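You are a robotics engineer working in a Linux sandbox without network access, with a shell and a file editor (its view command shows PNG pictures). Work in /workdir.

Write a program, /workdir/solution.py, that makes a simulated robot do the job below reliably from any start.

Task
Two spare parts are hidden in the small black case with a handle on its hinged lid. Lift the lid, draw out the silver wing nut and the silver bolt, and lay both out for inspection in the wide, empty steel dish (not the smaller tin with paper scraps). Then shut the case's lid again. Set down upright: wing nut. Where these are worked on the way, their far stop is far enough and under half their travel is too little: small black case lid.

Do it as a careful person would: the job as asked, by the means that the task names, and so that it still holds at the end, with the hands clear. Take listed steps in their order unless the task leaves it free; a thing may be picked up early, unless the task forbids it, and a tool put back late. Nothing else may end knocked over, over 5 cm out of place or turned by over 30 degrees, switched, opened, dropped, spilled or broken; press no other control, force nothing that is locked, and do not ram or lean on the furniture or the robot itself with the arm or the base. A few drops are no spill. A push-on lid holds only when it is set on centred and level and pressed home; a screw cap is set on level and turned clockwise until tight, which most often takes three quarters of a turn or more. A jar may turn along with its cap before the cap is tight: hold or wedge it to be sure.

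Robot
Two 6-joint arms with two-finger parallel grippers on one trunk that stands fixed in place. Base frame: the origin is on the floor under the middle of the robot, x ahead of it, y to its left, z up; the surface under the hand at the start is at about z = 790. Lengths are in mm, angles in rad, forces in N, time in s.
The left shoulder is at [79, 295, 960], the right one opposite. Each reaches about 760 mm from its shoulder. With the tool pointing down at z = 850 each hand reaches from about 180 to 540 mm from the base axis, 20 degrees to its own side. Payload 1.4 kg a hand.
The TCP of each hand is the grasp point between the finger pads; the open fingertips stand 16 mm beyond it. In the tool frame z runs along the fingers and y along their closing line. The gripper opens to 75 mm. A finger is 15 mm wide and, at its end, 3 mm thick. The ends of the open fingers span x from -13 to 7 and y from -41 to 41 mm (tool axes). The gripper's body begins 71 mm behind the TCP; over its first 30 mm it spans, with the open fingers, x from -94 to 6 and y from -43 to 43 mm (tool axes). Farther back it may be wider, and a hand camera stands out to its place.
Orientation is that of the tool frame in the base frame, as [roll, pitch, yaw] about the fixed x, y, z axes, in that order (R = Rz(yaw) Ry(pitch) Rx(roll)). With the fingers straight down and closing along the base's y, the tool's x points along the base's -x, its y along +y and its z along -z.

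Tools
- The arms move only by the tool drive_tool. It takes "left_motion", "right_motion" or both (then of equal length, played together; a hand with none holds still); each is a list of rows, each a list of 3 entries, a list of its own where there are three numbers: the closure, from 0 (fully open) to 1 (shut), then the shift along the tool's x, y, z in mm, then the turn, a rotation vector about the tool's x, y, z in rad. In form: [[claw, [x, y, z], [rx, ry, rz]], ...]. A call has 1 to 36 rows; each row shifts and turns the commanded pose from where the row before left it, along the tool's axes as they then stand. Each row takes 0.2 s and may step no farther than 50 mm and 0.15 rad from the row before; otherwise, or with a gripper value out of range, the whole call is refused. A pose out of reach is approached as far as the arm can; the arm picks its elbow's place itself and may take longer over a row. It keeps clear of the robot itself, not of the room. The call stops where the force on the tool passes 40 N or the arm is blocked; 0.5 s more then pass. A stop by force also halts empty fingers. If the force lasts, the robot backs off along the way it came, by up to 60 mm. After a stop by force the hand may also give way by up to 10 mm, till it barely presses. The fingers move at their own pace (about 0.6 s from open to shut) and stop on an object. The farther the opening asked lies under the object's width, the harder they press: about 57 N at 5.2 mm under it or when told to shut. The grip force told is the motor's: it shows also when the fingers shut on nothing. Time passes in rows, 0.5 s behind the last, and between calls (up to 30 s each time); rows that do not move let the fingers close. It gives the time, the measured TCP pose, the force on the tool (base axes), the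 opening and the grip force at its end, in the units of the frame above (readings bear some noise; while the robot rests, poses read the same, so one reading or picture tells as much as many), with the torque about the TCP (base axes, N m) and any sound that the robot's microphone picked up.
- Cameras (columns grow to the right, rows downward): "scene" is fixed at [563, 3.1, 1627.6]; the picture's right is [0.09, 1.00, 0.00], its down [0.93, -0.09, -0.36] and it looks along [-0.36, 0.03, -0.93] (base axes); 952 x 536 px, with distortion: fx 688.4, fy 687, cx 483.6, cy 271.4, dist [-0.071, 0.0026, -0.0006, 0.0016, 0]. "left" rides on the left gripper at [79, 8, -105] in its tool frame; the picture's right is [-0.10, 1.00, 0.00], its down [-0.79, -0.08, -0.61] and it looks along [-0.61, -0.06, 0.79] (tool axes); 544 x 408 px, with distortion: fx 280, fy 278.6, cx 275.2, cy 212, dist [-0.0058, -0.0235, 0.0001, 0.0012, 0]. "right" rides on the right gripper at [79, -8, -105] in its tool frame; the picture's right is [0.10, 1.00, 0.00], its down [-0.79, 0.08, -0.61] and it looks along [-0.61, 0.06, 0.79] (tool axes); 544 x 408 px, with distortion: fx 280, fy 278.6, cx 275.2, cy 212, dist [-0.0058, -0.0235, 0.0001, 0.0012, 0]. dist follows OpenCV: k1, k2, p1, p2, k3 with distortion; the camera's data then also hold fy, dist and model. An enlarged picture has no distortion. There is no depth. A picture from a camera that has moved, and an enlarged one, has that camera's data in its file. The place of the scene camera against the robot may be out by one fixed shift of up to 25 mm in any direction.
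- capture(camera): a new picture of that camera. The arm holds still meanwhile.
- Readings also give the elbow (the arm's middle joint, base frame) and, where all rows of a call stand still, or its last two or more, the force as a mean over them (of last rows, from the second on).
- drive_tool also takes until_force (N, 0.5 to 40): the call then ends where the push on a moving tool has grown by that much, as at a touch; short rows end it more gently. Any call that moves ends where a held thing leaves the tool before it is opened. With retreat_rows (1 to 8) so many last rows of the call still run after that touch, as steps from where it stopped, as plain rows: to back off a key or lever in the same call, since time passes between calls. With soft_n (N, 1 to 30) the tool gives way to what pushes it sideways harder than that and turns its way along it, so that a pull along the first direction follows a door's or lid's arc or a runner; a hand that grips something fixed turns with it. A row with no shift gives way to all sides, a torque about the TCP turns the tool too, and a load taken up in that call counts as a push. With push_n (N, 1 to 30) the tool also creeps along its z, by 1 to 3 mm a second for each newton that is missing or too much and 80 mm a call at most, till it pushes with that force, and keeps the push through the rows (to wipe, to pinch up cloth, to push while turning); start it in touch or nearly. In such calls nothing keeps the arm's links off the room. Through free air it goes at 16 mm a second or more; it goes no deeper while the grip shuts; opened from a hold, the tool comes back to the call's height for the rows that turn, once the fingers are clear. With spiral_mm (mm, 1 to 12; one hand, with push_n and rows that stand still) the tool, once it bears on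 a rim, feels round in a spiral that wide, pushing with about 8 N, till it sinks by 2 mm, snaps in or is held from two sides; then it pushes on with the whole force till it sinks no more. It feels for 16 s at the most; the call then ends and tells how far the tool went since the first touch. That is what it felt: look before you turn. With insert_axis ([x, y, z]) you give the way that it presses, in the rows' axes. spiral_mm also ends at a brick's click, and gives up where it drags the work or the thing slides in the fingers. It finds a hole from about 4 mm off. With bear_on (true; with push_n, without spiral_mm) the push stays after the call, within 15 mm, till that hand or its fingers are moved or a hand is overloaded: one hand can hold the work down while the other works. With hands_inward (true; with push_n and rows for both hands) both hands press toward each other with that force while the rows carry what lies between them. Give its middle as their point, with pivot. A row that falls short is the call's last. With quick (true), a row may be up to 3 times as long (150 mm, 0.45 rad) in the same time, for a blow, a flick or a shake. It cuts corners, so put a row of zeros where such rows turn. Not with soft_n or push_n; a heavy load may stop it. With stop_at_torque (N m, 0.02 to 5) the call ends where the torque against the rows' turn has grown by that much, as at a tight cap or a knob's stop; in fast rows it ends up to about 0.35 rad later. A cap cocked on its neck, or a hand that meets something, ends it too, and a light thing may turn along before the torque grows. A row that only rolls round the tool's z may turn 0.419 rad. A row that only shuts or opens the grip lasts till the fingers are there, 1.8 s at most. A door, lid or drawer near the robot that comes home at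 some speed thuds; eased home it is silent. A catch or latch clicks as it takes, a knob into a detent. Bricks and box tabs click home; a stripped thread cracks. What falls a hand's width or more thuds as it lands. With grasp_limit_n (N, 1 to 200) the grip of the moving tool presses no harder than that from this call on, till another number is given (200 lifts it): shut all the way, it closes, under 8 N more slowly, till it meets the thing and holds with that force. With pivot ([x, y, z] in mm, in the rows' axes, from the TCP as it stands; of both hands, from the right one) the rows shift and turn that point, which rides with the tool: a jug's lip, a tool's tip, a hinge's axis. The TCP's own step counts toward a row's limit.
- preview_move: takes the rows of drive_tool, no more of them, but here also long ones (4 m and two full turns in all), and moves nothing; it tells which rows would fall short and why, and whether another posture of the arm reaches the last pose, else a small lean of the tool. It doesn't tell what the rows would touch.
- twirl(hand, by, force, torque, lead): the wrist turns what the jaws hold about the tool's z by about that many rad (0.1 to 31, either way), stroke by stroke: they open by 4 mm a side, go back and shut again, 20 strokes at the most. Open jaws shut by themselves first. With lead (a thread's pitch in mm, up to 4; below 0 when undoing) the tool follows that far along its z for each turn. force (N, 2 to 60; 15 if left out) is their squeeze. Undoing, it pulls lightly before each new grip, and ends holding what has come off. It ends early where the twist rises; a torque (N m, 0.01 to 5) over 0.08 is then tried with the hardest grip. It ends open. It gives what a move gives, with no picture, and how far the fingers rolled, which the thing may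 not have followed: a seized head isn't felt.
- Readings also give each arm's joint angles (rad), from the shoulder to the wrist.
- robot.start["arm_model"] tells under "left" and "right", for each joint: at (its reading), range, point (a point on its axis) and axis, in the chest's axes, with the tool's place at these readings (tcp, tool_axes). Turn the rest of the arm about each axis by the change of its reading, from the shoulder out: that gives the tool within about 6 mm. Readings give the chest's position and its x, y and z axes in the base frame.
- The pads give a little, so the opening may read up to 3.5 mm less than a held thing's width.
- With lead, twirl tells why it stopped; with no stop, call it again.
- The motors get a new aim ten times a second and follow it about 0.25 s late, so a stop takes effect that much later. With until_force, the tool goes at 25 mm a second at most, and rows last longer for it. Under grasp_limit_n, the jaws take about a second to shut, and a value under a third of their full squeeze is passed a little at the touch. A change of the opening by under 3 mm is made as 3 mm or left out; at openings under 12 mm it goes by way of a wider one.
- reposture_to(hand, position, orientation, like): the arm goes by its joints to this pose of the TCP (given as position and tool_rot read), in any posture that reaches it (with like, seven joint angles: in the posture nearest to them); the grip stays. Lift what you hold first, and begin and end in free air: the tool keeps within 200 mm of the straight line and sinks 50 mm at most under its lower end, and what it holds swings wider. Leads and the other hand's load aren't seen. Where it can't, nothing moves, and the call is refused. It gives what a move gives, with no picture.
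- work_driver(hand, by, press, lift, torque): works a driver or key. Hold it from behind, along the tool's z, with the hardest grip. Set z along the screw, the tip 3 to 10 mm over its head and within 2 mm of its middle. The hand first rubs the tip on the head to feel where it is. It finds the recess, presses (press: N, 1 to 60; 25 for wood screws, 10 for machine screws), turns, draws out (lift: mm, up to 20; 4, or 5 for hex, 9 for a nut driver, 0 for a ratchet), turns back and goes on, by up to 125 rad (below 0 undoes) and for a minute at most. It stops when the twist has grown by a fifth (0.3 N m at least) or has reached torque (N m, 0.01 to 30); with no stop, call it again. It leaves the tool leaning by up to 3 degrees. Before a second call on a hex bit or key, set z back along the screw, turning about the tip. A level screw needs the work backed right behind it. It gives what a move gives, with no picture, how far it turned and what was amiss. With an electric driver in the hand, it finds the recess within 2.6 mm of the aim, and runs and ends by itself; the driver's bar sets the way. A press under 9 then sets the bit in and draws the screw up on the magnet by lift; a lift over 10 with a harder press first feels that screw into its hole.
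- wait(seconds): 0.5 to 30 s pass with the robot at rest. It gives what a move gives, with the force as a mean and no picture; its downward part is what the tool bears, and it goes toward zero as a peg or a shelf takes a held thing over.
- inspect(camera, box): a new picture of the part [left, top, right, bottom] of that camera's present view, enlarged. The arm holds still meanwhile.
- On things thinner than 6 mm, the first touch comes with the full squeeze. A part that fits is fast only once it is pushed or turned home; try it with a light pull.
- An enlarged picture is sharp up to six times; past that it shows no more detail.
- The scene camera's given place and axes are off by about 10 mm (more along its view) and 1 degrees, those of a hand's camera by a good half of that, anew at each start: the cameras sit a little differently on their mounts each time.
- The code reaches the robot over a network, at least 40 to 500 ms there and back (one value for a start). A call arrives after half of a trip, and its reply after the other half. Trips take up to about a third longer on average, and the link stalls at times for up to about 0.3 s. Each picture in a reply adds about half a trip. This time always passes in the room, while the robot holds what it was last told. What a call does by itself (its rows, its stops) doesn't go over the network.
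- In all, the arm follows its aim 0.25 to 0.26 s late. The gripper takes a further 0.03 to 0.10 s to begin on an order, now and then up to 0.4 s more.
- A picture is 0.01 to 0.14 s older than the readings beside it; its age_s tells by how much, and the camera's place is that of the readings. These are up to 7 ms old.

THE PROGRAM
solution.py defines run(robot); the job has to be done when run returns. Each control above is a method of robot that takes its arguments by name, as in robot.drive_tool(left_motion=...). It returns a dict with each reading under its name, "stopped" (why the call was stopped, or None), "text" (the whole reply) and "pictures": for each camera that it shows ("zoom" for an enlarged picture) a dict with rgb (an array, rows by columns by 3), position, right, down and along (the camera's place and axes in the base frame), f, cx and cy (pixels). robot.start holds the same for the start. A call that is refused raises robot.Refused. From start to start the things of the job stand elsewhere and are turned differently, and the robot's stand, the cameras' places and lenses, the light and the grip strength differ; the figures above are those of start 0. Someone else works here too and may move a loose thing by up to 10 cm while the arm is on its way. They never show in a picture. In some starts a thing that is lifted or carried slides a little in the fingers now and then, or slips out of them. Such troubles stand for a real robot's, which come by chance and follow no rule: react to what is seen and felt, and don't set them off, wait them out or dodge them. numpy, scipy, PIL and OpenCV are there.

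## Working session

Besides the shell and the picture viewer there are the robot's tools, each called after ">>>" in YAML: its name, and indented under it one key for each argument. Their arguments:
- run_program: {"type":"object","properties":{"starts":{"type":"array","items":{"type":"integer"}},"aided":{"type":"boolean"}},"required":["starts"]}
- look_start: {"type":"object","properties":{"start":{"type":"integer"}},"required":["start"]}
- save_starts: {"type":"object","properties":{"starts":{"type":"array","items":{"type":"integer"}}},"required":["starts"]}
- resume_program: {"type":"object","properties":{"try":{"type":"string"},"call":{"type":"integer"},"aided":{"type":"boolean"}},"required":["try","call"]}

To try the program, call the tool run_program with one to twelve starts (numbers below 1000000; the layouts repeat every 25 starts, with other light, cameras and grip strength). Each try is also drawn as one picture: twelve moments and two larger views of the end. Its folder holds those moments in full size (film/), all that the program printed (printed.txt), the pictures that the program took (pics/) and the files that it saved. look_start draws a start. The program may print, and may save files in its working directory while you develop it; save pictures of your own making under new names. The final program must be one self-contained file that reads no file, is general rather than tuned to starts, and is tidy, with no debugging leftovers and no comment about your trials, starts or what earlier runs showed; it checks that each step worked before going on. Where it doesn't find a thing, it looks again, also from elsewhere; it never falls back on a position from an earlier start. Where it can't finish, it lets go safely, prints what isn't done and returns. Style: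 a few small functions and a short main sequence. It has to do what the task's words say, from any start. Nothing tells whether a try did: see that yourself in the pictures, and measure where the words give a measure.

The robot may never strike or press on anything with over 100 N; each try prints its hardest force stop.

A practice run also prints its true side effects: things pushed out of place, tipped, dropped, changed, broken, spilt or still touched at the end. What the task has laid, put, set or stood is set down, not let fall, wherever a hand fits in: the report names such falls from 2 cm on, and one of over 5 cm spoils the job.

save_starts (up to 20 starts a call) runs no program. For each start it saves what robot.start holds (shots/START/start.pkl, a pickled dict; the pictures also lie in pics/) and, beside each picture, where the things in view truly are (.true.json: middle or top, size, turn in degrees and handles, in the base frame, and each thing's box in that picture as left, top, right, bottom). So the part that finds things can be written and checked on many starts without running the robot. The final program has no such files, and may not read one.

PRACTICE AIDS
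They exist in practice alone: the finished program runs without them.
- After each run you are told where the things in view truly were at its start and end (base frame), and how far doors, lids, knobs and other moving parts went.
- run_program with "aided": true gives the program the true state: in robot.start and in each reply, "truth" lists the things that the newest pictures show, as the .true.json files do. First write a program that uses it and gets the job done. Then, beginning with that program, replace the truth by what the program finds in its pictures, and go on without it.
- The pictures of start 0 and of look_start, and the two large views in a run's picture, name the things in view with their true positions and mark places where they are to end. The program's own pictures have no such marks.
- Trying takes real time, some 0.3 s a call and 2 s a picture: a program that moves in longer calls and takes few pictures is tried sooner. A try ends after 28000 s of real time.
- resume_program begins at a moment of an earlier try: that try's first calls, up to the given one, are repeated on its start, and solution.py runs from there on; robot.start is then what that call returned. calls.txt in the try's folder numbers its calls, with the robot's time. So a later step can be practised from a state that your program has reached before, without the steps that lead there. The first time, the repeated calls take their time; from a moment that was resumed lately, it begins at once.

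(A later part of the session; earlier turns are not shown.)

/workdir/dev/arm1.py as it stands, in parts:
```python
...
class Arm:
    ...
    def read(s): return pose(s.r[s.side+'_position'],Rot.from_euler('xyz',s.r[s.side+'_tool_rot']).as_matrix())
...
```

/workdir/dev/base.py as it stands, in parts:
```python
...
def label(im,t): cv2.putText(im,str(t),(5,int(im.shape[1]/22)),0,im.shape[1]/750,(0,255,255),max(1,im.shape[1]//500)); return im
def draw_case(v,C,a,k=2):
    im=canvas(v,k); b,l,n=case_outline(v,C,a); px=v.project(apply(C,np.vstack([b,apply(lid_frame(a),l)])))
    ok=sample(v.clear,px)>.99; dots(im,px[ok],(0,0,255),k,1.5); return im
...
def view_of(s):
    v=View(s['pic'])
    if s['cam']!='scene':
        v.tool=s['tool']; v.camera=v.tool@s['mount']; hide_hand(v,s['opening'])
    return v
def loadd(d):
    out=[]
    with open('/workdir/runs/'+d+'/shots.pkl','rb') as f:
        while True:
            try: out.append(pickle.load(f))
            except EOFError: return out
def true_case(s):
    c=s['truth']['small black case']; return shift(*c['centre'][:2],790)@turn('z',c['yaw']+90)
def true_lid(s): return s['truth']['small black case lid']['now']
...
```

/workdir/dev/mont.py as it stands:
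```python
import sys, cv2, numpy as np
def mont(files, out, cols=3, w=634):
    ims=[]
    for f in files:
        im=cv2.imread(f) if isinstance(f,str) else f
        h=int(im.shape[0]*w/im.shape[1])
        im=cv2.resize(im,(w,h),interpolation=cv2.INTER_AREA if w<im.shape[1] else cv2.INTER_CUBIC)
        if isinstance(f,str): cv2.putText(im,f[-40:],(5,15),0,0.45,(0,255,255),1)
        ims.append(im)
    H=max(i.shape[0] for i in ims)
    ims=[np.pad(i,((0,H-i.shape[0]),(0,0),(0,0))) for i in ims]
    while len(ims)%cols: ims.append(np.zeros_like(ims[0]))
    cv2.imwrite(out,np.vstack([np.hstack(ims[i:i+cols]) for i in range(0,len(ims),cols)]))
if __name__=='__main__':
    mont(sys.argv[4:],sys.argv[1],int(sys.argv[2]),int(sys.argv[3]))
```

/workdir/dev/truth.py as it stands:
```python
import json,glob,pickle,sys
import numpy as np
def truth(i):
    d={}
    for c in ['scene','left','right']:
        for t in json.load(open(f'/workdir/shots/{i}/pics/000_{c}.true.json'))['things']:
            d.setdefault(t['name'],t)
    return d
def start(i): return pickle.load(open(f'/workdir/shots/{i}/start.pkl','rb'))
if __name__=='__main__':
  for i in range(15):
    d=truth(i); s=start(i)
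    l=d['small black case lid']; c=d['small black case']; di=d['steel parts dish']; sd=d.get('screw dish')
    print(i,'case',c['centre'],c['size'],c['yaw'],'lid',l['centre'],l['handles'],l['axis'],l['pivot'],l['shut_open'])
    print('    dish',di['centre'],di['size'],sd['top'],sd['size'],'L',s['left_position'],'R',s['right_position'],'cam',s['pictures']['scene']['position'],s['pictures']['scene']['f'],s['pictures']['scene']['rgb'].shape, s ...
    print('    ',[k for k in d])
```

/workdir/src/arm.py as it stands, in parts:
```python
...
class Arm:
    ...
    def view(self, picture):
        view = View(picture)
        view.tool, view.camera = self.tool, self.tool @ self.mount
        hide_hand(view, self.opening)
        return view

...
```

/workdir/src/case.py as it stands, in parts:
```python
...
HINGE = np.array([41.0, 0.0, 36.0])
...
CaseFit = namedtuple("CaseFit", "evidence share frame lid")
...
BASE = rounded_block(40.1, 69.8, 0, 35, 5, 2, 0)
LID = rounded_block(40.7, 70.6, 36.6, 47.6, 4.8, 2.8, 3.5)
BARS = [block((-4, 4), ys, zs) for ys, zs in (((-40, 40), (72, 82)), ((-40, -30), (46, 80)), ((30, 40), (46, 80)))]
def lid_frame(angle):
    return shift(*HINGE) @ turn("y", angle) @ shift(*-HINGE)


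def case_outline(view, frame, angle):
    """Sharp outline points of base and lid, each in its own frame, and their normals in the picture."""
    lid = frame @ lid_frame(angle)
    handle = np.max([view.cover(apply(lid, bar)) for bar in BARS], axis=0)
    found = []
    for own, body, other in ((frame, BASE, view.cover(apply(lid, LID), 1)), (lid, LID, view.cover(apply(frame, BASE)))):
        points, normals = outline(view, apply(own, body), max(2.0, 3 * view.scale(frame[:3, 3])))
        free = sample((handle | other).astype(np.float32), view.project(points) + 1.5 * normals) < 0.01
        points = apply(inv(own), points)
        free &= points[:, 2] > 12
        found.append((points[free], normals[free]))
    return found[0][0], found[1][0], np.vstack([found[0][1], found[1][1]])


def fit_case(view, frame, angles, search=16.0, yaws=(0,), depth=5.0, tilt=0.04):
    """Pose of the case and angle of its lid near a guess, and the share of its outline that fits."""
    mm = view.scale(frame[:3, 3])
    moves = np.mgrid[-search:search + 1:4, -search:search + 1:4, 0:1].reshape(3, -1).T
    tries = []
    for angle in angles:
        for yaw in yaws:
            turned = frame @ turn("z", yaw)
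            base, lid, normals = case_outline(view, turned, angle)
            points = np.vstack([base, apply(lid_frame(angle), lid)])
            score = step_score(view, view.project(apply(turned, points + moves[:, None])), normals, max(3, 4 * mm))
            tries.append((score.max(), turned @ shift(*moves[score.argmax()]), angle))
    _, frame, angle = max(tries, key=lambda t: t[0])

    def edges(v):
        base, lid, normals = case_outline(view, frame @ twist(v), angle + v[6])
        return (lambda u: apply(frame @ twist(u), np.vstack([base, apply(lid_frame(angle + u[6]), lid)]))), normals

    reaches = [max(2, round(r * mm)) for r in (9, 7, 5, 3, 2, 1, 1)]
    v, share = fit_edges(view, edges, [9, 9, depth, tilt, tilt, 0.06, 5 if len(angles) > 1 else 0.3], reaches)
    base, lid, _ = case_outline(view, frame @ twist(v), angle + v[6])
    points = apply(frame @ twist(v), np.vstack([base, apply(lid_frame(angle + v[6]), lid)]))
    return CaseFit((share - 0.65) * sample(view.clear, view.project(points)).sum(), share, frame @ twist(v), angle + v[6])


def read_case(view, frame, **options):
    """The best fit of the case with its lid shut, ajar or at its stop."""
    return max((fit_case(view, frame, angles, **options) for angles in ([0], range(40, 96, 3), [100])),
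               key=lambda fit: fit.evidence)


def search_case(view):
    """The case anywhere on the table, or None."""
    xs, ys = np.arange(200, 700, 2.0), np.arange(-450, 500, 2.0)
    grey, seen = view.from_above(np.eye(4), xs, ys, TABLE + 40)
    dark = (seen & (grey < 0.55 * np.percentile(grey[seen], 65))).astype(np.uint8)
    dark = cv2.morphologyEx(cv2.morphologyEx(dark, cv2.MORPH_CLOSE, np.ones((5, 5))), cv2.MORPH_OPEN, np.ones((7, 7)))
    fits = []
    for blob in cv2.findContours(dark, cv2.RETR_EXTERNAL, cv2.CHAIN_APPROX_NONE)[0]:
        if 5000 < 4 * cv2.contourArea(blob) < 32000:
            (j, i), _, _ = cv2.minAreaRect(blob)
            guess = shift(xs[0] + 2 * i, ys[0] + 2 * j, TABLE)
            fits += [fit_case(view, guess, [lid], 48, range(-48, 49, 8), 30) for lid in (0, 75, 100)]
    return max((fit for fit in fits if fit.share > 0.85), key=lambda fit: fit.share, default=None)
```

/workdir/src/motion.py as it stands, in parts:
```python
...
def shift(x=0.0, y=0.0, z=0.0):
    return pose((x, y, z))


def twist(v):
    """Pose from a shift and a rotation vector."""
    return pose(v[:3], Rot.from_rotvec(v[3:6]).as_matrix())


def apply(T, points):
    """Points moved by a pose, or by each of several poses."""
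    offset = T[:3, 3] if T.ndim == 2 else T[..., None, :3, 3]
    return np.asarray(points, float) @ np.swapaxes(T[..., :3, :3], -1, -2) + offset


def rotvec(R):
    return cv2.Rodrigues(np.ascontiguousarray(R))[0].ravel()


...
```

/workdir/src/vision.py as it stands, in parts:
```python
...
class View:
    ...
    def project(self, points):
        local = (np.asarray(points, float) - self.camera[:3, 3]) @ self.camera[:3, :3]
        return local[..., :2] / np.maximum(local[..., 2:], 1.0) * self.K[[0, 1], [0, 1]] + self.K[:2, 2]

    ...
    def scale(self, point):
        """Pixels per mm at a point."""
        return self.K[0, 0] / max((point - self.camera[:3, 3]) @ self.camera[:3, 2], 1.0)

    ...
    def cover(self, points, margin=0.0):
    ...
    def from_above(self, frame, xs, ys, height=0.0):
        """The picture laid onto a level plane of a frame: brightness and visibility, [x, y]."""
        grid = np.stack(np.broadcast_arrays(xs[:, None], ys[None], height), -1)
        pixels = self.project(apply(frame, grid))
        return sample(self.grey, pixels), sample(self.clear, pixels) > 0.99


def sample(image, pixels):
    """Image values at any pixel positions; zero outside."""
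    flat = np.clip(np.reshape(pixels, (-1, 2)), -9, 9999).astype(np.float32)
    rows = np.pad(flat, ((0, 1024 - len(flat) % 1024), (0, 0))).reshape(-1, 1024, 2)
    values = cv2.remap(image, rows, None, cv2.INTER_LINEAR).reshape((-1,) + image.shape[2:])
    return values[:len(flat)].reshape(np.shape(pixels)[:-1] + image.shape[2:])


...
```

>>> run_program:
  starts: [0,6,14]
  aided: true

```text
start 0: the program ran to its end; ended at 53 s after 30 calls; force stops 0; side effects: parts case tipped; wing nut tipped; parts case was pushed out of place; picture: runs/012_start0/film.png
truly, at the start (base frame, mm): small black case lid middle [401.0, 100.0, 835.0], turned to -0.0 degrees (shut 0.0, open 100.0); screw dish top [397.0, -94.0, 804.0], turned -150.0 degrees; steel parts dish middle [397.0, -94.0, 811.0], turned -150.0 degrees; small black case middle [400.0, 100.0, 808.0], turned -90.0 degrees; short white plate middle [565.0, 330.0, 795.0], turned 1.0 degrees; batch card middle [565.0, 40.0, 791.0], turned -87.0 degrees; liner paper wad middle [560.0, -241.0, 801.0]; scrap tin middle [580.0, -250.0, 820.0], turned -90.0 degrees; liner paper wad middle [578.0, -270.0, 803.0]; rubber stamp middle [710.0, 80.0, 829.0], turned -90.0 degrees
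truly, at the end (base frame, mm): small black case lid middle [512.0, 99.0, 824.0], turned to 95.8 degrees (shut 0.0, open 100.0); wing nut middle [448.0, 65.0, 805.0], turned -90.0 degrees; screw dish top [397.0, -94.0, 804.0], turned -150.0 degrees; bolt middle [447.0, 126.0, 806.0], turned -88.0 degrees; small black case middle [434.0, 100.0, 833.0], turned -90.0 degrees; batch card middle [567.0, 40.0, 792.0], turned -87.0 degrees; steel parts dish middle [397.0, -94.0, 811.0], turned -150.0 degrees; short white plate middle [565.0, 330.0, 795.0], turned 1.0 degrees; rubber stamp middle [710.0, 80.0, 829.0], turned -90.0 degrees; ink pad middle [710.0, -20.0, 798.0], turned -90.0 degrees; tampon bundle middle [764.0, 184.0, 849.0], turned 50.0 degrees; copper lid middle [790.0, 190.0, 928.0], turned -78.0 degrees; liner paper wad middle [560.0, -241.0, 801.0]; clear jar middle [790.0, 190.0, 861.0], turned -78.0 degrees; tampon bundle middle [808.0, 170.0, 849.0], turned -90.0 degrees; scrap tin middle [580.0, -250.0, 820.0], turned -90.0 degrees
truly, parts that move: small black case lid turns from 0 (shut) to 100 (open) degrees: -0 at the start, -0 to 100 on the way, 95.8 at the end
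    raise Trouble("the case is not where it was")
<run_path>.Trouble: the case is not where it was
cpu 4

start 6: the program ran to its end; ended at 33 s after 23 calls; force stops 0; side effects: none; picture: runs/012_start6/film.png
truly, at the start (base frame, mm): small black case lid middle [451.0, 100.0, 835.0], turned to -0.0 degrees (shut 0.0, open 100.0); screw dish top [455.0, -247.0, 804.0], turned 173.0 degrees; small black case middle [450.0, 100.0, 808.0], turned -90.0 degrees; steel parts dish middle [455.0, -247.0, 811.0], turned 173.0 degrees; batch card middle [615.0, 40.0, 791.0], turned -87.0 degrees; short white plate middle [615.0, 330.0, 795.0], turned 1.0 degrees; liner paper wad middle [610.0, -241.0, 801.0]; scrap tin middle [630.0, -250.0, 820.0], turned -90.0 degrees
truly, at the end (base frame, mm): small black case lid middle [507.0, 100.0, 865.0], turned to 100.0 degrees (shut 0.0, open 100.0); wing nut middle [451.0, 65.0, 804.0], turned -90.0 degrees; screw dish top [455.0, -247.0, 804.0], turned 173.0 degrees; bolt middle [450.0, 130.0, 803.0], turned -90.0 degrees; small black case middle [451.0, 100.0, 808.0], turned -90.0 degrees; batch card middle [615.0, 40.0, 791.0], turned -87.0 degrees; short white plate middle [615.0, 330.0, 795.0], turned 1.0 degrees; rubber stamp middle [760.0, 80.0, 829.0], turned -90.0 degrees; ink pad middle [760.0, -20.0, 798.0], turned -90.0 degrees; steel parts dish middle [455.0, -247.0, 811.0], turned 173.0 degrees; tampon bundle middle [814.0, 184.0, 849.0], turned 50.0 degrees; liner paper wad middle [610.0, -241.0, 801.0]; copper lid middle [840.0, 190.0, 928.0], turned -78.0 degrees; scrap tin middle [630.0, -250.0, 820.0], turned -90.0 degrees; clear jar middle [840.0, 190.0, 861.0],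 turned -78.0 degrees; liner paper wad middle [649.0, -243.0, 799.0]
truly, parts that move: small black case lid turns from 0 (shut) to 100 (open) degrees: -0 at the start, -0 to 100 on the way, 100 at the end
    ^^^^^^^^^^
TypeError: cannot unpack non-iterable NoneType object
cpu 4

start 14: the program ran to its end; ended at 46 s after 30 calls; force stops 0; side effects: parts case tipped; wing nut tipped; parts case was pushed out of place; picture: runs/012_start14/film.png
truly, at the start (base frame, mm): small black case lid middle [351.0, 100.0, 835.0], turned to -0.0 degrees (shut 0.0, open 100.0); screw dish top [321.0, -88.0, 804.0], turned -120.0 degrees; steel parts dish middle [321.0, -88.0, 811.0], turned -120.0 degrees; small black case middle [350.0, 100.0, 808.0], turned -90.0 degrees; batch card middle [515.0, 40.0, 791.0], turned -87.0 degrees; short white plate middle [515.0, 330.0, 795.0], turned 1.0 degrees; liner paper wad middle [510.0, -241.0, 801.0]; scrap tin middle [530.0, -250.0, 820.0], turned -90.0 degrees; liner paper wad middle [528.0, -270.0, 803.0]; liner paper wad middle [549.0, -243.0, 799.0]; rubber stamp middle [660.0, 80.0, 829.0], turned -90.0 degrees; ink pad middle [660.0, -20.0, 798.0], turned -90.0 degrees
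truly, at the end (base frame, mm): small black case lid middle [464.0, 100.0, 824.0], turned to 94.3 degrees (shut 0.0, open 100.0); wing nut middle [400.0, 66.0, 805.0], turned -90.0 degrees; screw dish top [321.0, -88.0, 804.0], turned -120.0 degrees; bolt middle [399.0, 127.0, 806.0], turned -87.0 degrees; small black case middle [386.0, 100.0, 833.0], turned -90.0 degrees; batch card middle [515.0, 40.0, 792.0], turned -87.0 degrees; steel parts dish middle [321.0, -88.0, 811.0], turned -120.0 degrees; short white plate middle [515.0, 330.0, 795.0], turned 1.0 degrees; rubber stamp middle [660.0, 80.0, 829.0], turned -90.0 degrees; ink pad middle [660.0, -20.0, 798.0], turned -90.0 degrees; tampon bundle middle [714.0, 184.0, 849.0], turned 50.0 degrees; copper lid middle [740.0, 190.0, 928.0], turned -78.0 degrees; clear jar middle [740.0, 190.0, 861.0], turned -78.0 degrees; liner paper wad middle [510.0, -241.0, 801.0]; tampon bundle middle [758.0, 170.0, 849.0], turned -90.0 degrees; tampon bundle middle [748.0, 215.0, 849.0], turned -20.0 degrees
truly, parts that move: small black case lid turns from 0 (shut) to 100 (open) degrees: -0 at the start, -0 to 100 on the way, 94.3 at the end
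    raise Trouble("the case is not where it was")
<run_path>.Trouble: the case is not where it was
cpu 4
```

```bash
cd /workdir; for d in runs/012_*; do echo == $d; cat $d/log.txt; done
```

```text
== runs/012_start0
> survey  call 0
> view_case  call 3
  case 1.0 0.012708860934427626 [398.   84.4 794.1]
> raise_by_handle  call 5
  case 0.9452054794520548 0.00861099830214223 [397.1  86.7 795.4]
> swing_by_edge  call 13
  case 0.8709677419354839 70.04256372657639 [400.9  85.  796.1]
> view_case  call 18
  case 0.9855072463768116 -0.05213223624874863 [400.4  83.2 780.5]
> raise_by_handle  call 20
  case 0.8295454545454546 97.69168607583913 [401.7  83.7 789.3]
> swing_by_edge  call 28
  case 0.4782608695652174 0.0018156373117325412 [426.   81.6 788.3]
Traceback (most recent call last):
  File "solution.py", line 1103, in run
    try: _run(spy)
         ~~~~^^^^^
  File "solution.py", line 1057, in run
    job.open_lid()
    ~~~~~~~~~~~~^^
  File "solution.py", line 941, in open_lid
    self.swing_by_edge(100)
    ~~~~~~~~~~~~~~~~~~^^^^^
  File "solution.py", line 1096, in g
    try: return f(s,*a,**k)
                ~^^^^^^^^^^
  File "solution.py", line 924, in swing_by_edge
    self.see_case(arm.look(), tilt=0.02)
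    ~~~~~~~~~~~~~^^^^^^^^^^^^^^^^^^^^^^^
  File "solution.py", line 872, in see_case
    raise Trouble("the case is not where it was")
<run_path>.Trouble: the case is not where it was
cpu 4
== runs/012_start14
> survey  call 0
> view_case  call 3
  case 0.9923664122137404 0.023800548036427168 [344.2 103.  789.3]
> raise_by_handle  call 5
  case 1.0 -0.007104657560553708 [347.7 103.  787.8]
> swing_by_edge  call 13
  case 0.8192771084337349 74.91005374429369 [348.8 102.7 788.1]
> view_case  call 18
  case 1.0 -0.03214509314150677 [348.8 102.6 775.6]
> raise_by_handle  call 20
  case 0.8465608465608465 100.07431603710228 [353.2 102.6 786. ]
> swing_by_edge  call 28
  case 0.34615384615384615 1.2974971741021232e-05 [371.8 102.5 785.1]
Traceback (most recent call last):
  File "solution.py", line 1103, in run
    try: _run(spy)
         ~~~~^^^^^
  File "solution.py", line 1057, in run
    job.open_lid()
    ~~~~~~~~~~~~^^
  File "solution.py", line 941, in open_lid
    self.swing_by_edge(100)
    ~~~~~~~~~~~~~~~~~~^^^^^
  File "solution.py", line 1096, in g
    try: return f(s,*a,**k)
                ~^^^^^^^^^^
  File "solution.py", line 924, in swing_by_edge
    self.see_case(arm.look(), tilt=0.02)
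    ~~~~~~~~~~~~~^^^^^^^^^^^^^^^^^^^^^^^
  File "solution.py", line 872, in see_case
    raise Trouble("the case is not where it was")
<run_path>.Trouble: the case is not where it was
cpu 4
== runs/012_start6
> survey  call 0
> view_case  call 3
  case 0.8842105263157894 0.012265360604818126 [455.  101.2 792.4]
> raise_by_handle  call 5
  case 0.9512195121951219 0.013290765742505994 [453.6 100.  794.7]
> swing_by_edge  call 13
  case 0.9011627906976745 76.95052011296055 [453.9 103.5 793.9]
> view_case  call 18
  case 0.9947643979057592 100.0556443835212 [454.3 103.4 794.9]
> view_case  call 20
  case 0.9895833333333334 100.05240619500904 [454.4 103.4 794.7]
  part wing nut case 0.83 [454.4  68.1 797.5] 89 0
Traceback (most recent call last):
  File "solution.py", line 1103, in run
    try: _run(spy)
         ~~~~^^^^^
  File "solution.py", line 1059, in run
    job.lay_out(part)
    ~~~~~~~~~~~^^^^^^
  File "solution.py", line 1048, in lay_out
    arm, grasp = self.choose(part, lying)
    ^^^^^^^^^^
TypeError: cannot unpack non-iterable NoneType object
cpu 4
```

```bash
cd /workdir/dev; python3 - <<'E'
from base import *
ims=[]
for d in ('012_start0','012_start14'):
    S=loadd(d)
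    for i in range(2,7):
        s=S[i]; print(d,i,s['tag'],s['truth']['small black case lid']['now'],s['truth']['small black case']['centre'],s['truth']['small black case'].get('tilt'))
        ims.append(label(s['pic']['rgb'][...,::-1].copy(),f"{i} c{s['call']} {s['tag']}"))
mont(ims,'m.png',5,400)
E
```

```text
012_start0 2 raise_by_handle  -0.0 [400.0, 100.0, 808.0] 0
012_start0 3 swing_by_edge  71.8 [400.0, 100.0, 808.0] 0
012_start0 4 view_case  100.0 [401.0, 100.0, 808.0] 0
012_start0 5 raise_by_handle  100.0 [401.0, 100.0, 808.0] 0
012_start0 6 swing_by_edge  95.8 [434.0, 100.0, 833.0] 54
012_start14 2 raise_by_handle  -0.0 [350.0, 100.0, 808.0] 0
012_start14 3 swing_by_edge  73.2 [353.0, 100.0, 808.0] 0
012_start14 4 view_case  100.0 [353.0, 100.0, 808.0] 0
012_start14 5 raise_by_handle  100.0 [353.0, 100.0, 808.0] 0
012_start14 6 swing_by_edge  94.3 [386.0, 100.0, 833.0] 55
```

View /workdir/dev/m.png

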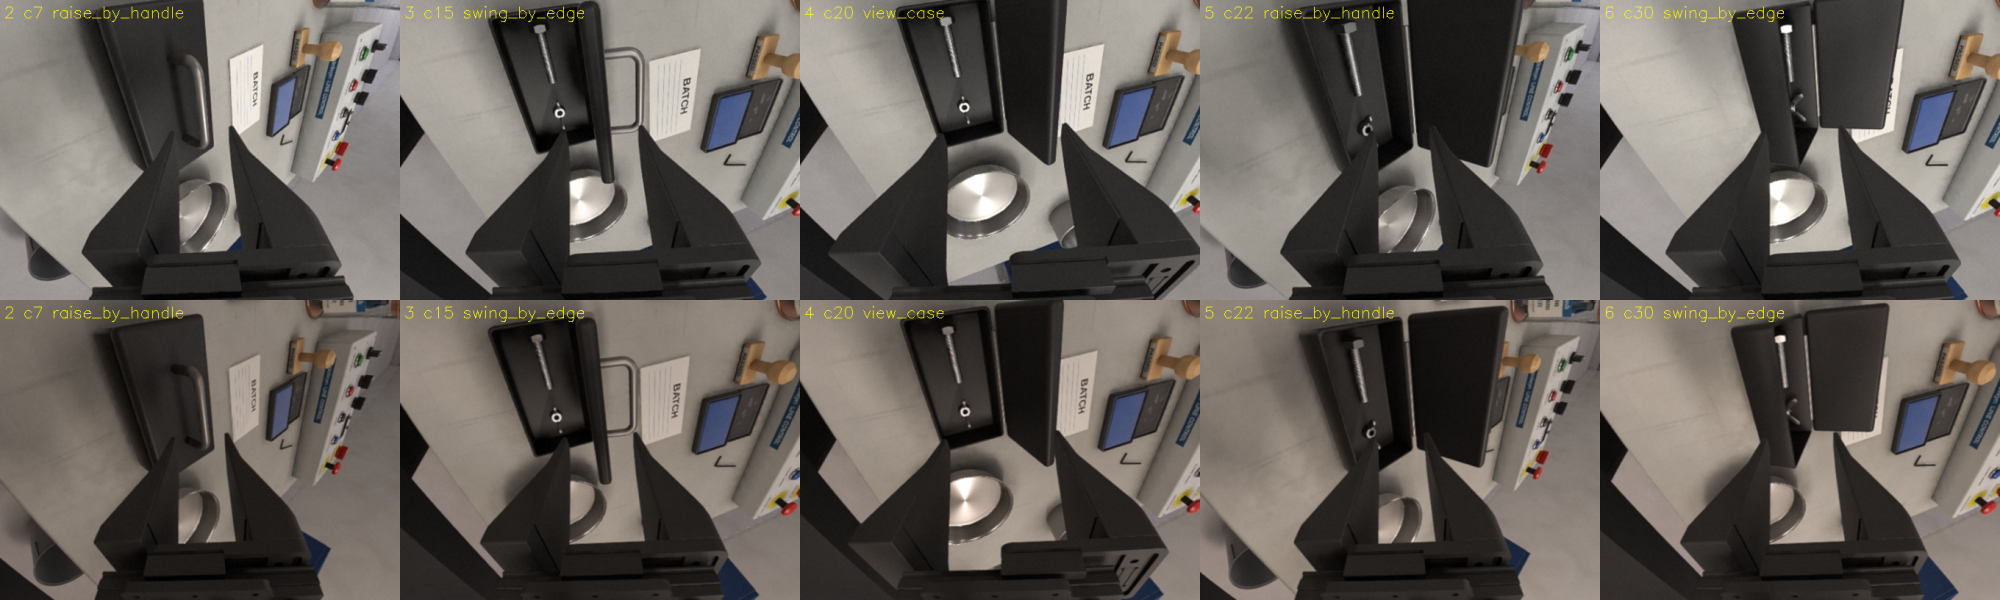

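```bash
cd /workdir/dev; cat > t.py <<'E'
from base import *
import base
ims=[]
for d,g in (('012_start0',(400.9,85,796.1)),('012_start14',(348.8,102.7,788.1))):
    S=loadd(d); v=view_of(S[4])
    for a in ([0], range(40,96,3),[100]):
        f=fit_case(v,shift(*g),a,search=48,yaws=(-8,0,8)); print(f.evidence,f.share,f.lid,f.frame[:3,3],np.degrees(rotvec(f.frame[:3,:3])))
        ims.append(draw_case(v,f.frame,f.lid))
    f=fit_case(v,shift(*g),[100]); print(' near',f.evidence,f.share,f.lid,f.frame[:3,3],np.degrees(rotvec(f.frame[:3,:3])))
mont(ims,'m.png',3,660)
E
python3 t.py
```

```text
46.53695255474452 0.9854014598540146 -0.048030135036789254 [400.3   83.44 780.7 ] [-1.88 -0.15 -1.54]
24.031830658783786 0.7783783783783784 93.92721221730913 [399.86  84.1  792.17] [-2.75 -0.12 -1.48]
49.098092586436174 0.9042553191489362 100.03886132265684 [399.45  84.21 792.66] [-2.47  0.64 -1.57]
 near 49.098092586436174 0.9042553191489362 100.03886132265684 [399.45  84.21 792.66] [-2.47  0.64 -1.57]
58.099999999999994 1.0 -0.01933554242730058 [348.91 102.59 775.6 ] [-0.58  1.1   3.54]
25.757055299673507 0.7761194029850746 94.78834889478769 [348.96 103.51 788.34] [0.03 0.83 3.53]
51.69661899717514 0.9378531073446328 100.0669581525688 [348.06 103.48 788.64] [-0.32  2.46  3.54]
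 near 51.69661899717514 0.9378531073446328 100.0669581525688 [348.06 103.48 788.64] [-0.32  2.46  3.54]
```

View /workdir/dev/m.png

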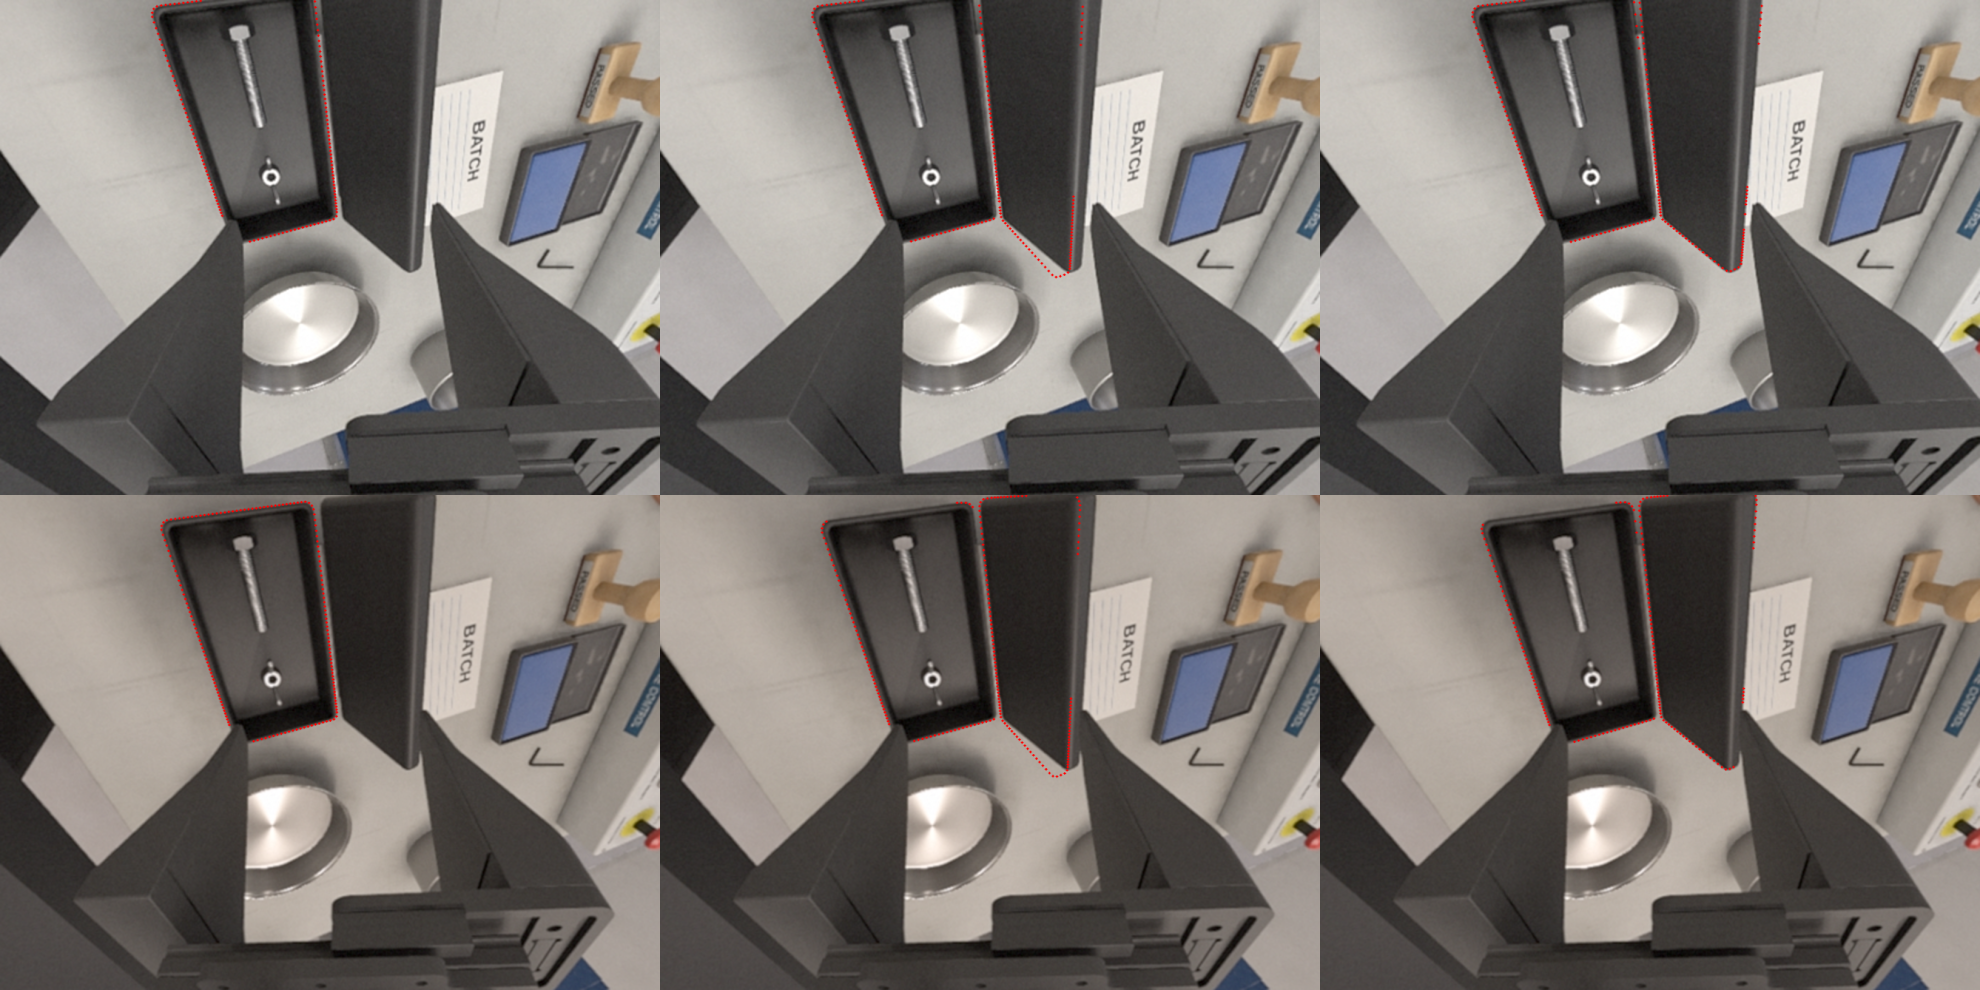

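```bash
cd /workdir; python3 - <<'E'
s=open('src/case.py').read()
s=s.replace('''    handle = np.max([view.cover(apply(lid, bar)) for bar in BARS], axis=0)
''','''    in_front = apply(inv(lid), view.camera[:3, 3])[2] > 42
    handle = np.max([view.cover(apply(lid, bar)) for bar in BARS], axis=0) * in_front
''')
s=s.replace('''        free &= points[:, 2] > 12
''','''        in_gap = (angle > 20) & (np.hypot(*(points - HINGE)[:, ::2].T) < 9) & (np.abs(points[:, 1]) < 64)
        free &= (points[:, 2] > 12) & ~in_gap
''')
s=s.replace("(share - 0.65)","(share - 0.5)")
open('src/case.py','w').write(s)
E
cd dev; cat > t.py <<'E'
from base import *
import base
rng=np.random.default_rng(0)
for d in sys.argv[1:]:
    for i,s in enumerate(loadd(d)):
        if s['cam']=='scene' or s['pic']['f']>320 or 'small black case' not in s['truth']: continue
        v=view_of(s); C=true_case(s)
        u=v.project(C[:3,3])
        if not (0<u[0]<544 and 0<u[1]<300) or s['truth']['small black case'].get('tilt',0)>5: continue
        F=[fit_case(v,C,a,search=24) for a in ([0], range(40,96,3),[100])]
        b=max(F,key=lambda f:f.evidence)
        print(d,i,s['tag'][:14].ljust(14),'true %5.1f got %5.1f'%(true_lid(s),b.lid),' '.join('%4d/%.2f'%(f.evidence,f.share) for f in F),b.frame[:3,3]-C[:3,3],'BAD' if abs(b.lid-true_lid(s))>4 else '')
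E
python3 t.py 009_start6 009_start14 011_start0 012_start0 012_start14 012_start6 008_start1
```

```text
009_start6 2 top            true  -0.0 got   0.0   52/0.97   -4/0.46  -34/0.30 [4.42 0.76 4.  ] 
009_start6 3 before handle  true  -0.0 got   0.0   29/0.95   -1/0.48  -30/0.25 [3.85 0.46 4.95] 
009_start6 4 at handle      true  -0.0 got   0.0   28/0.97    4/0.55  -19/0.31 [3.83 1.13 3.61] 
009_start6 5 caged          true  75.9 got  75.3   26/0.80   49/0.92   18/0.62 [4.33 3.98 4.19] 
009_start6 6 withdrawn      true  75.9 got  74.6   33/0.73   61/0.94   28/0.69 [4.32 5.29 5.5 ] 
009_start6 7 ajar           true  75.9 got  77.2   50/0.88   75/0.94   18/0.61 [4.82 3.47 3.6 ] 
009_start6 8 edge           true  75.9 got  77.3   51/0.90   69/0.90  -14/0.42 [4.73 4.74 2.86] 
009_start6 9 pushed         true 100.0 got 100.1   49/0.91   10/0.57   78/0.95 [3.26 4.65 5.8 ] 
009_start6 10 open           true 100.0 got  95.0   48/0.85   60/0.85   24/0.63 [3.64 0.97 2.93] BAD
009_start6 15 before edge    true 100.0 got 100.0   69/0.97   56/0.80   94/0.99 [4.67 6.38 3.55] 
009_start6 16 pulled         true  76.3 got  77.5   47/0.90   55/0.89    0/0.50 [3.2  1.4  3.41] 
009_start6 17 ajar again     true  75.8 got  77.2   60/0.98   75/0.95   15/0.60 [4.16 3.37 3.47] 
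009_start6 18 caged again    true  73.2 got  71.6   30/0.88   46/0.93   21/0.64 [3.8  3.   3.58] 
009_start6 19 shut           true  -0.0 got   0.0   67/1.00   23/0.66   12/0.57 [3.59 3.48 5.19] 
009_start14 1 dish           true  -0.0 got  40.1   13/0.96   15/0.88   -4/0.00 [-12.04   3.4    1.34] BAD
009_start14 2 top            true  -0.0 got   0.0   61/1.00    9/0.59   42/0.79 [-5.55  3.88 -0.22] 
009_start14 3 before handle  true  -0.0 got   0.0   34/1.00  -22/0.35  -58/0.11 [-2.29  3.2  -1.94] 
009_start14 4 at handle      true  -0.0 got  -0.0   26/0.95   13/0.68  -34/0.21 [-0.74  3.47 -2.02] 
009_start14 5 caged          true  73.3 got  75.8   28/0.88   46/0.95   11/0.59 [-0.14  1.45  3.47] 
009_start14 6 withdrawn      true  73.5 got  75.7   22/0.62   50/0.88   19/0.64 [-1.25 -0.27  3.95] 
009_start14 7 ajar           true  73.5 got  76.1   45/0.86   52/0.82   15/0.59 [-3.78  2.48 -2.04] 
009_start14 8 edge           true  73.5 got  76.2   48/0.87   49/0.75    0/0.50 [-2.5   3.24 -2.09] 
009_start14 9 pushed         true 100.0 got 100.1   24/0.92    4/0.55   64/0.90 [-2.42  0.82  3.16] 
009_start14 10 open           true 100.0 got 100.1   56/0.90   64/0.85   79/0.92 [-5.1   4.42 -1.02] 
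009_start14 15 before edge    true 100.0 got 101.7   66/1.00   88/0.97   82/0.94 [-3.29  1.27 -1.43] 
009_start14 16 pulled         true  74.7 got  77.4   38/0.81   67/0.93    1/0.51 [-3.05  2.71 -2.16] 
009_start14 17 ajar again     true  74.7 got  77.4   64/0.99   78/0.96    9/0.56 [-3.26  2.81 -2.47] 
009_start14 18 caged again    true  74.4 got  76.3   28/0.86   42/0.88   18/0.62 [-0.59  1.49  3.13] 
009_start14 19 shut           true  -0.0 got   0.0   69/0.99    5/0.55  -24/0.37 [-3.53  5.48 -0.69] 
011_start0 1 view_case      true  -0.0 got   0.0   50/1.00    0/0.51  -50/0.18 [ -1.43 -15.58   4.58] 
011_start0 2 raise_by_handl true  -0.0 got   0.0   27/0.91   -8/0.40  -22/0.21 [ -2.88 -15.78   4.1 ] 
011_start0 3 swing_by_edge  true  70.8 got  71.3    8/0.56   57/0.85    3/0.52 [  0.33 -16.92  -0.47] 
011_start0 4 view_case      true 100.0 got 100.0   63/0.98   42/0.75   70/1.00 [  0.59 -14.86   3.23] 
011_start0 5 view_case      true 100.0 got 100.0   65/0.95   52/0.80   74/0.99 [  0.19 -15.15   2.54] 
011_start0 7 pick wing nut  true 100.0 got 100.1   22/0.88   45/0.91   45/0.91 [ 1.45 -3.87  1.85] 
011_start0 10 place wing nut true 100.0 got 100.0    6/0.69    5/0.62   11/0.92 [ -4.45 -10.67   2.25] 
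011_start0 13 view_case      true 100.0 got 100.0   73/0.97   55/0.79   78/0.95 [ -0.31 -14.87   2.97] 
011_start0 16 pick bolt      true 100.0 got 100.0   27/0.85   41/0.80   45/0.83 [  0.79 -10.89   3.64] 
012_start0 1 view_case      true  -0.0 got   0.0   52/1.00   -2/0.48  -49/0.18 [ -2.02 -15.59   4.08] 
012_start0 2 raise_by_handl true  -0.0 got   0.0   28/0.92    1/0.51  -25/0.18 [ -0.86 -16.3    3.45] 
012_start0 3 swing_by_edge  true  71.8 got  70.5   57/0.87   58/0.87    6/0.54 [  1.14 -14.94   5.95] 
012_start0 4 view_case      true 100.0 got 100.0   69/1.00   43/0.75   79/0.98 [ -1.   -15.48   3.3 ] 
012_start0 5 raise_by_handl true 100.0 got  99.7   17/0.80   41/0.94   40/0.93 [ -3.6  -12.17   4.15] 
012_start14 1 view_case      true  -0.0 got   0.0   64/0.99   10/0.60   40/0.75 [-5.85  2.96 -0.72] 
012_start14 2 raise_by_handl true  -0.0 got   0.0   34/1.00  -22/0.30  -28/0.28 [-2.1   3.   -2.28] 
012_start14 3 swing_by_edge  true  73.2 got  75.3   43/0.84   53/0.82   12/0.57 [-4.01  2.8  -1.78] 
012_start14 4 view_case      true 100.0 got  -0.0   83/1.00   47/0.76   72/0.96 [ -4.12   2.63 -14.34] BAD
012_start14 5 raise_by_handl true 100.0 got 100.0    7/0.62   13/0.59   43/0.82 [ 0.96  2.7  -4.38] 
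012_start6 1 view_case      true  -0.0 got   0.0   39/0.88   -8/0.41  -36/0.29 [5.   1.19 2.48] 
012_start6 2 raise_by_handl true  -0.0 got   0.0   26/0.98   -1/0.49  -33/0.23 [3.57 0.02 4.77] 
012_start6 3 swing_by_edge  true  76.5 got  77.9   60/0.96   67/0.89   13/0.58 [4.27 3.22 3.16] 
012_start6 4 view_case      true 100.0 got 100.1   59/0.95   51/0.79   83/0.99 [3.41 3.33 5.04] 
012_start6 5 view_case      true 100.0 got 100.1   58/0.95   50/0.78   83/0.99 [3.43 3.31 4.89] 
008_start1 2 top            true  -0.0 got   0.0   43/1.00   -4/0.46  -34/0.25 [ 0.26 -0.21  1.79] 
008_start1 3 before handle  true  -0.0 got   0.0   17/1.00  -27/0.20  -39/0.17 [ 0.2  -3.1   3.22] 
008_start1 4 at handle      true  -0.0 got   0.0   17/1.00   12/0.64  -37/0.16 [-0.23 -2.02  2.25] 
008_start1 5 caged          true  77.2 got  76.5   20/0.75   50/0.94    0/0.50 [ 0.66 -1.68  1.37] 
008_start1 6 ajar           true  -0.0 got   0.0   64/1.00   26/0.76   10/0.57 [ 0.21 -2.2   2.57] 
008_start1 7 edge           true  -0.0 got  -0.0   33/1.00  -15/0.32  -27/0.26 [-1.72 -2.39  0.7 ] 
008_start1 8 pushed         true  -0.0 got  85.4   30/1.00   41/0.94    8/0.57 [-10.15 -24.36  -8.49] BAD
008_start1 9 open           true  -0.0 got   0.0   66/1.00   27/0.69   -5/0.47 [-0.67 -1.15  2.79] 
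```

```bash
cd /workdir; python3 - <<'E'
s=open('src/case.py').read()
s=s.replace('''def fit_case(view''','''def dark_area(view, frame, angle):
    """Square mm that are darker than the table inside the case's silhouette, less those that are not."""
    grey, seen = view.from_above(frame, *[np.arange(-160, 161, 8.0)] * 2)
    table = np.percentile(grey[seen], 70) if seen.any() else 255
    inside = view.cover(apply(frame, BASE)) | view.cover(apply(frame @ lid_frame(angle), LID))
    dark = np.clip((0.62 - view.grey / table) / 0.15, -1, 1)
    return (dark * inside * view.clear).sum() / view.scale(frame[:3, 3]) ** 2


def fit_case(view''')
old=s[s.index("    base, lid, _ = case_outline(view, frame @ twist(v)"):s.index("def read_case")]
s=s.replace(old,'''    frame, angle = frame @ twist(v), angle + v[6]
    base, lid, _ = case_outline(view, frame, angle)
    length = sample(view.clear, view.project(apply(frame, np.vstack([base, apply(lid_frame(angle), lid)])))).sum()
    return CaseFit((share - 0.6) * length + dark_area(view, frame, angle) / 120, share, frame, angle)


''')
s=s.replace("key=lambda fit: fit.share, default=None","key=lambda fit: fit.evidence, default=None")
open('src/case.py','w').write(s)
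E
cd dev; python3 t.py 009_start6 009_start14 011_start0 012_start0 012_start14 012_start6 008_start1
```

```text
009_start6 2 top            true  -0.0 got   0.0  172/0.97   98/0.46  -16/0.30 [4.42 0.76 4.  ] 
009_start6 3 before handle  true  -0.0 got   0.0  141/0.95  107/0.48   -8/0.25 [3.85 0.46 4.95] 
009_start6 4 at handle      true  -0.0 got   0.0  139/0.97  114/0.55  -12/0.31 [3.83 1.13 3.61] 
009_start6 5 caged          true  75.9 got  75.3  167/0.80  187/0.92  143/0.62 [4.33 3.98 4.19] 
009_start6 6 withdrawn      true  75.9 got  74.6  145/0.73  195/0.94  132/0.69 [4.32 5.29 5.5 ] 
009_start6 7 ajar           true  75.9 got  77.2  163/0.88  209/0.94   96/0.61 [4.82 3.47 3.6 ] 
009_start6 8 edge           true  75.9 got  77.3  167/0.90  204/0.90   53/0.42 [4.73 4.74 2.86] 
009_start6 9 pushed         true 100.0 got 100.1  175/0.91  145/0.57  252/0.95 [3.26 4.65 5.8 ] 
009_start6 10 open           true 100.0 got  95.0  155/0.85  251/0.85  219/0.63 [3.64 0.97 2.93] BAD
009_start6 15 before edge    true 100.0 got 100.0  188/0.97  222/0.80  276/0.99 [4.67 6.38 3.55] 
009_start6 16 pulled         true  76.3 got  77.5  154/0.90  199/0.89  113/0.50 [3.2  1.4  3.41] 
009_start6 17 ajar again     true  75.8 got  77.2  169/0.98  207/0.95  100/0.60 [4.16 3.37 3.47] 
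009_start6 18 caged again    true  73.2 got  71.6  171/0.88  183/0.93  143/0.64 [3.8  3.   3.58] 
009_start6 19 shut           true  -0.0 got   0.0  182/1.00  120/0.66   10/0.57 [3.59 3.48 5.19] 
009_start14 1 dish           true  -0.0 got   0.0  106/0.96  105/0.88   51/0.00 [-6.62  7.46  0.44] 
009_start14 2 top            true  -0.0 got   0.0  160/1.00  126/0.59   72/0.79 [-5.55  3.88 -0.22] 
009_start14 3 before handle  true  -0.0 got   0.0  148/1.00   46/0.35  -65/0.11 [-2.29  3.2  -1.94] 
009_start14 4 at handle      true  -0.0 got  -0.0  140/0.95  113/0.68  -27/0.21 [-0.74  3.47 -2.02] 
009_start14 5 caged          true  73.3 got  75.8  172/0.88  183/0.95  147/0.59 [-0.14  1.45  3.47] 
009_start14 6 withdrawn      true  73.5 got  75.7  105/0.62  185/0.88  128/0.64 [-1.25 -0.27  3.95] 
009_start14 7 ajar           true  73.5 got  76.1  132/0.86  181/0.82   76/0.59 [-3.78  2.48 -2.04] 
009_start14 8 edge           true  73.5 got  76.2  165/0.87  182/0.75   74/0.50 [-2.5   3.24 -2.09] 
009_start14 9 pushed         true 100.0 got 100.1  150/0.92  127/0.55  235/0.90 [-2.42  0.82  3.16] 
009_start14 10 open           true 100.0 got 100.1  155/0.90  260/0.85  279/0.92 [-5.1   4.42 -1.02] 
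009_start14 15 before edge    true 100.0 got 101.7  180/1.00  268/0.97  260/0.94 [-3.29  1.27 -1.43] 
009_start14 16 pulled         true  74.7 got  77.4  150/0.81  213/0.93   96/0.51 [-3.05  2.71 -2.16] 
009_start14 17 ajar again     true  74.7 got  77.4  176/0.99  209/0.96   88/0.56 [-3.26  2.81 -2.47] 
009_start14 18 caged again    true  74.4 got  76.3  171/0.86  180/0.88  142/0.62 [-0.59  1.49  3.13] 
009_start14 19 shut           true  -0.0 got   0.0  182/0.99   98/0.55  -37/0.37 [-3.53  5.48 -0.69] 
011_start0 1 view_case      true  -0.0 got   0.0  153/1.00  107/0.51  -56/0.18 [ -1.43 -15.58   4.58] 
011_start0 2 raise_by_handl true  -0.0 got   0.0  145/0.91  109/0.40   11/0.21 [ -2.88 -15.78   4.1 ] 
011_start0 3 swing_by_edge  true  70.8 got  71.3  124/0.56  186/0.85   60/0.52 [  0.33 -16.92  -0.47] 
011_start0 4 view_case      true 100.0 got 100.0  173/0.98  227/0.75  268/1.00 [  0.59 -14.86   3.23] 
011_start0 5 view_case      true 100.0 got 100.0  177/0.95  239/0.80  275/0.99 [  0.19 -15.15   2.54] 
011_start0 7 pick wing nut  true 100.0 got 100.4  109/0.88  202/0.91  201/0.91 [ 1.6  -3.84  1.74] 
011_start0 10 place wing nut true 100.0 got 100.0   68/0.69   57/0.62   89/0.92 [ -4.45 -10.67   2.25] 
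011_start0 13 view_case      true 100.0 got 100.0  176/0.97  240/0.79  278/0.95 [ -0.31 -14.87   2.97] 
011_start0 16 pick bolt      true 100.0 got 100.0  130/0.85  243/0.80  259/0.83 [  0.79 -10.89   3.64] 
012_start0 1 view_case      true  -0.0 got   0.0  155/1.00  102/0.48  -52/0.18 [ -2.02 -15.59   4.08] 
012_start0 2 raise_by_handl true  -0.0 got   0.0  146/0.92  115/0.51    9/0.18 [ -0.86 -16.3    3.45] 
012_start0 3 swing_by_edge  true  71.8 got  70.5  169/0.87  186/0.87   67/0.54 [  1.14 -14.94   5.95] 
012_start0 4 view_case      true 100.0 got 100.0  180/1.00  226/0.75  276/0.98 [ -1.   -15.48   3.3 ] 
012_start0 5 raise_by_handl true 100.0 got  99.7  111/0.80  231/0.94  230/0.93 [ -3.6  -12.17   4.15] 
012_start14 1 view_case      true  -0.0 got   0.0  160/0.99  105/0.60   60/0.75 [-5.85  2.96 -0.72] 
012_start14 2 raise_by_handl true  -0.0 got   0.0  149/1.00   58/0.30  -31/0.28 [-2.1   3.   -2.28] 
012_start14 3 swing_by_edge  true  73.2 got  75.3  132/0.84  183/0.82   77/0.57 [-4.01  2.8  -1.78] 
012_start14 4 view_case      true 100.0 got 100.1  194/1.00  236/0.76  277/0.96 [-4.94  3.45 -1.19] 
012_start14 5 raise_by_handl true 100.0 got 100.0   77/0.62  193/0.59  246/0.82 [ 0.96  2.7  -4.38] 
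012_start6 1 view_case      true  -0.0 got   0.0  156/0.88   90/0.41  -24/0.29 [5.   1.19 2.48] 
012_start6 2 raise_by_handl true  -0.0 got   0.0  138/0.98  106/0.49  -12/0.23 [3.57 0.02 4.77] 
012_start6 3 swing_by_edge  true  76.5 got  77.9  174/0.96  198/0.89  102/0.58 [4.27 3.22 3.16] 
012_start6 4 view_case      true 100.0 got 100.1  169/0.95  237/0.79  283/0.99 [3.41 3.33 5.04] 
012_start6 5 view_case      true 100.0 got 100.1  168/0.95  236/0.78  282/0.99 [3.43 3.31 4.89] 
008_start1 2 top            true  -0.0 got   0.0  164/1.00   89/0.46  -53/0.25 [ 0.26 -0.21  1.79] 
008_start1 3 before handle  true  -0.0 got   0.0  132/1.00   68/0.20  -25/0.17 [ 0.2  -3.1   3.22] 
008_start1 4 at handle      true  -0.0 got   0.0  136/1.00  128/0.64  -16/0.16 [-0.23 -2.02  2.25] 
008_start1 5 caged          true  77.2 got  76.5  166/0.75  195/0.94  128/0.50 [ 0.66 -1.68  1.37] 
008_start1 6 ajar           true  -0.0 got   0.0  177/1.00  146/0.76   22/0.57 [ 0.21 -2.2   2.57] 
008_start1 7 edge           true  -0.0 got  -0.0  157/1.00   62/0.32  -20/0.26 [-1.72 -2.39  0.7 ] 
008_start1 8 pushed         true  -0.0 got  85.4  160/1.00  165/0.94  110/0.57 [-10.15 -24.36  -8.49] BAD
008_start1 9 open           true  -0.0 got   0.0  182/1.00  142/0.69   -5/0.47 [-0.67 -1.15  2.79] 
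```

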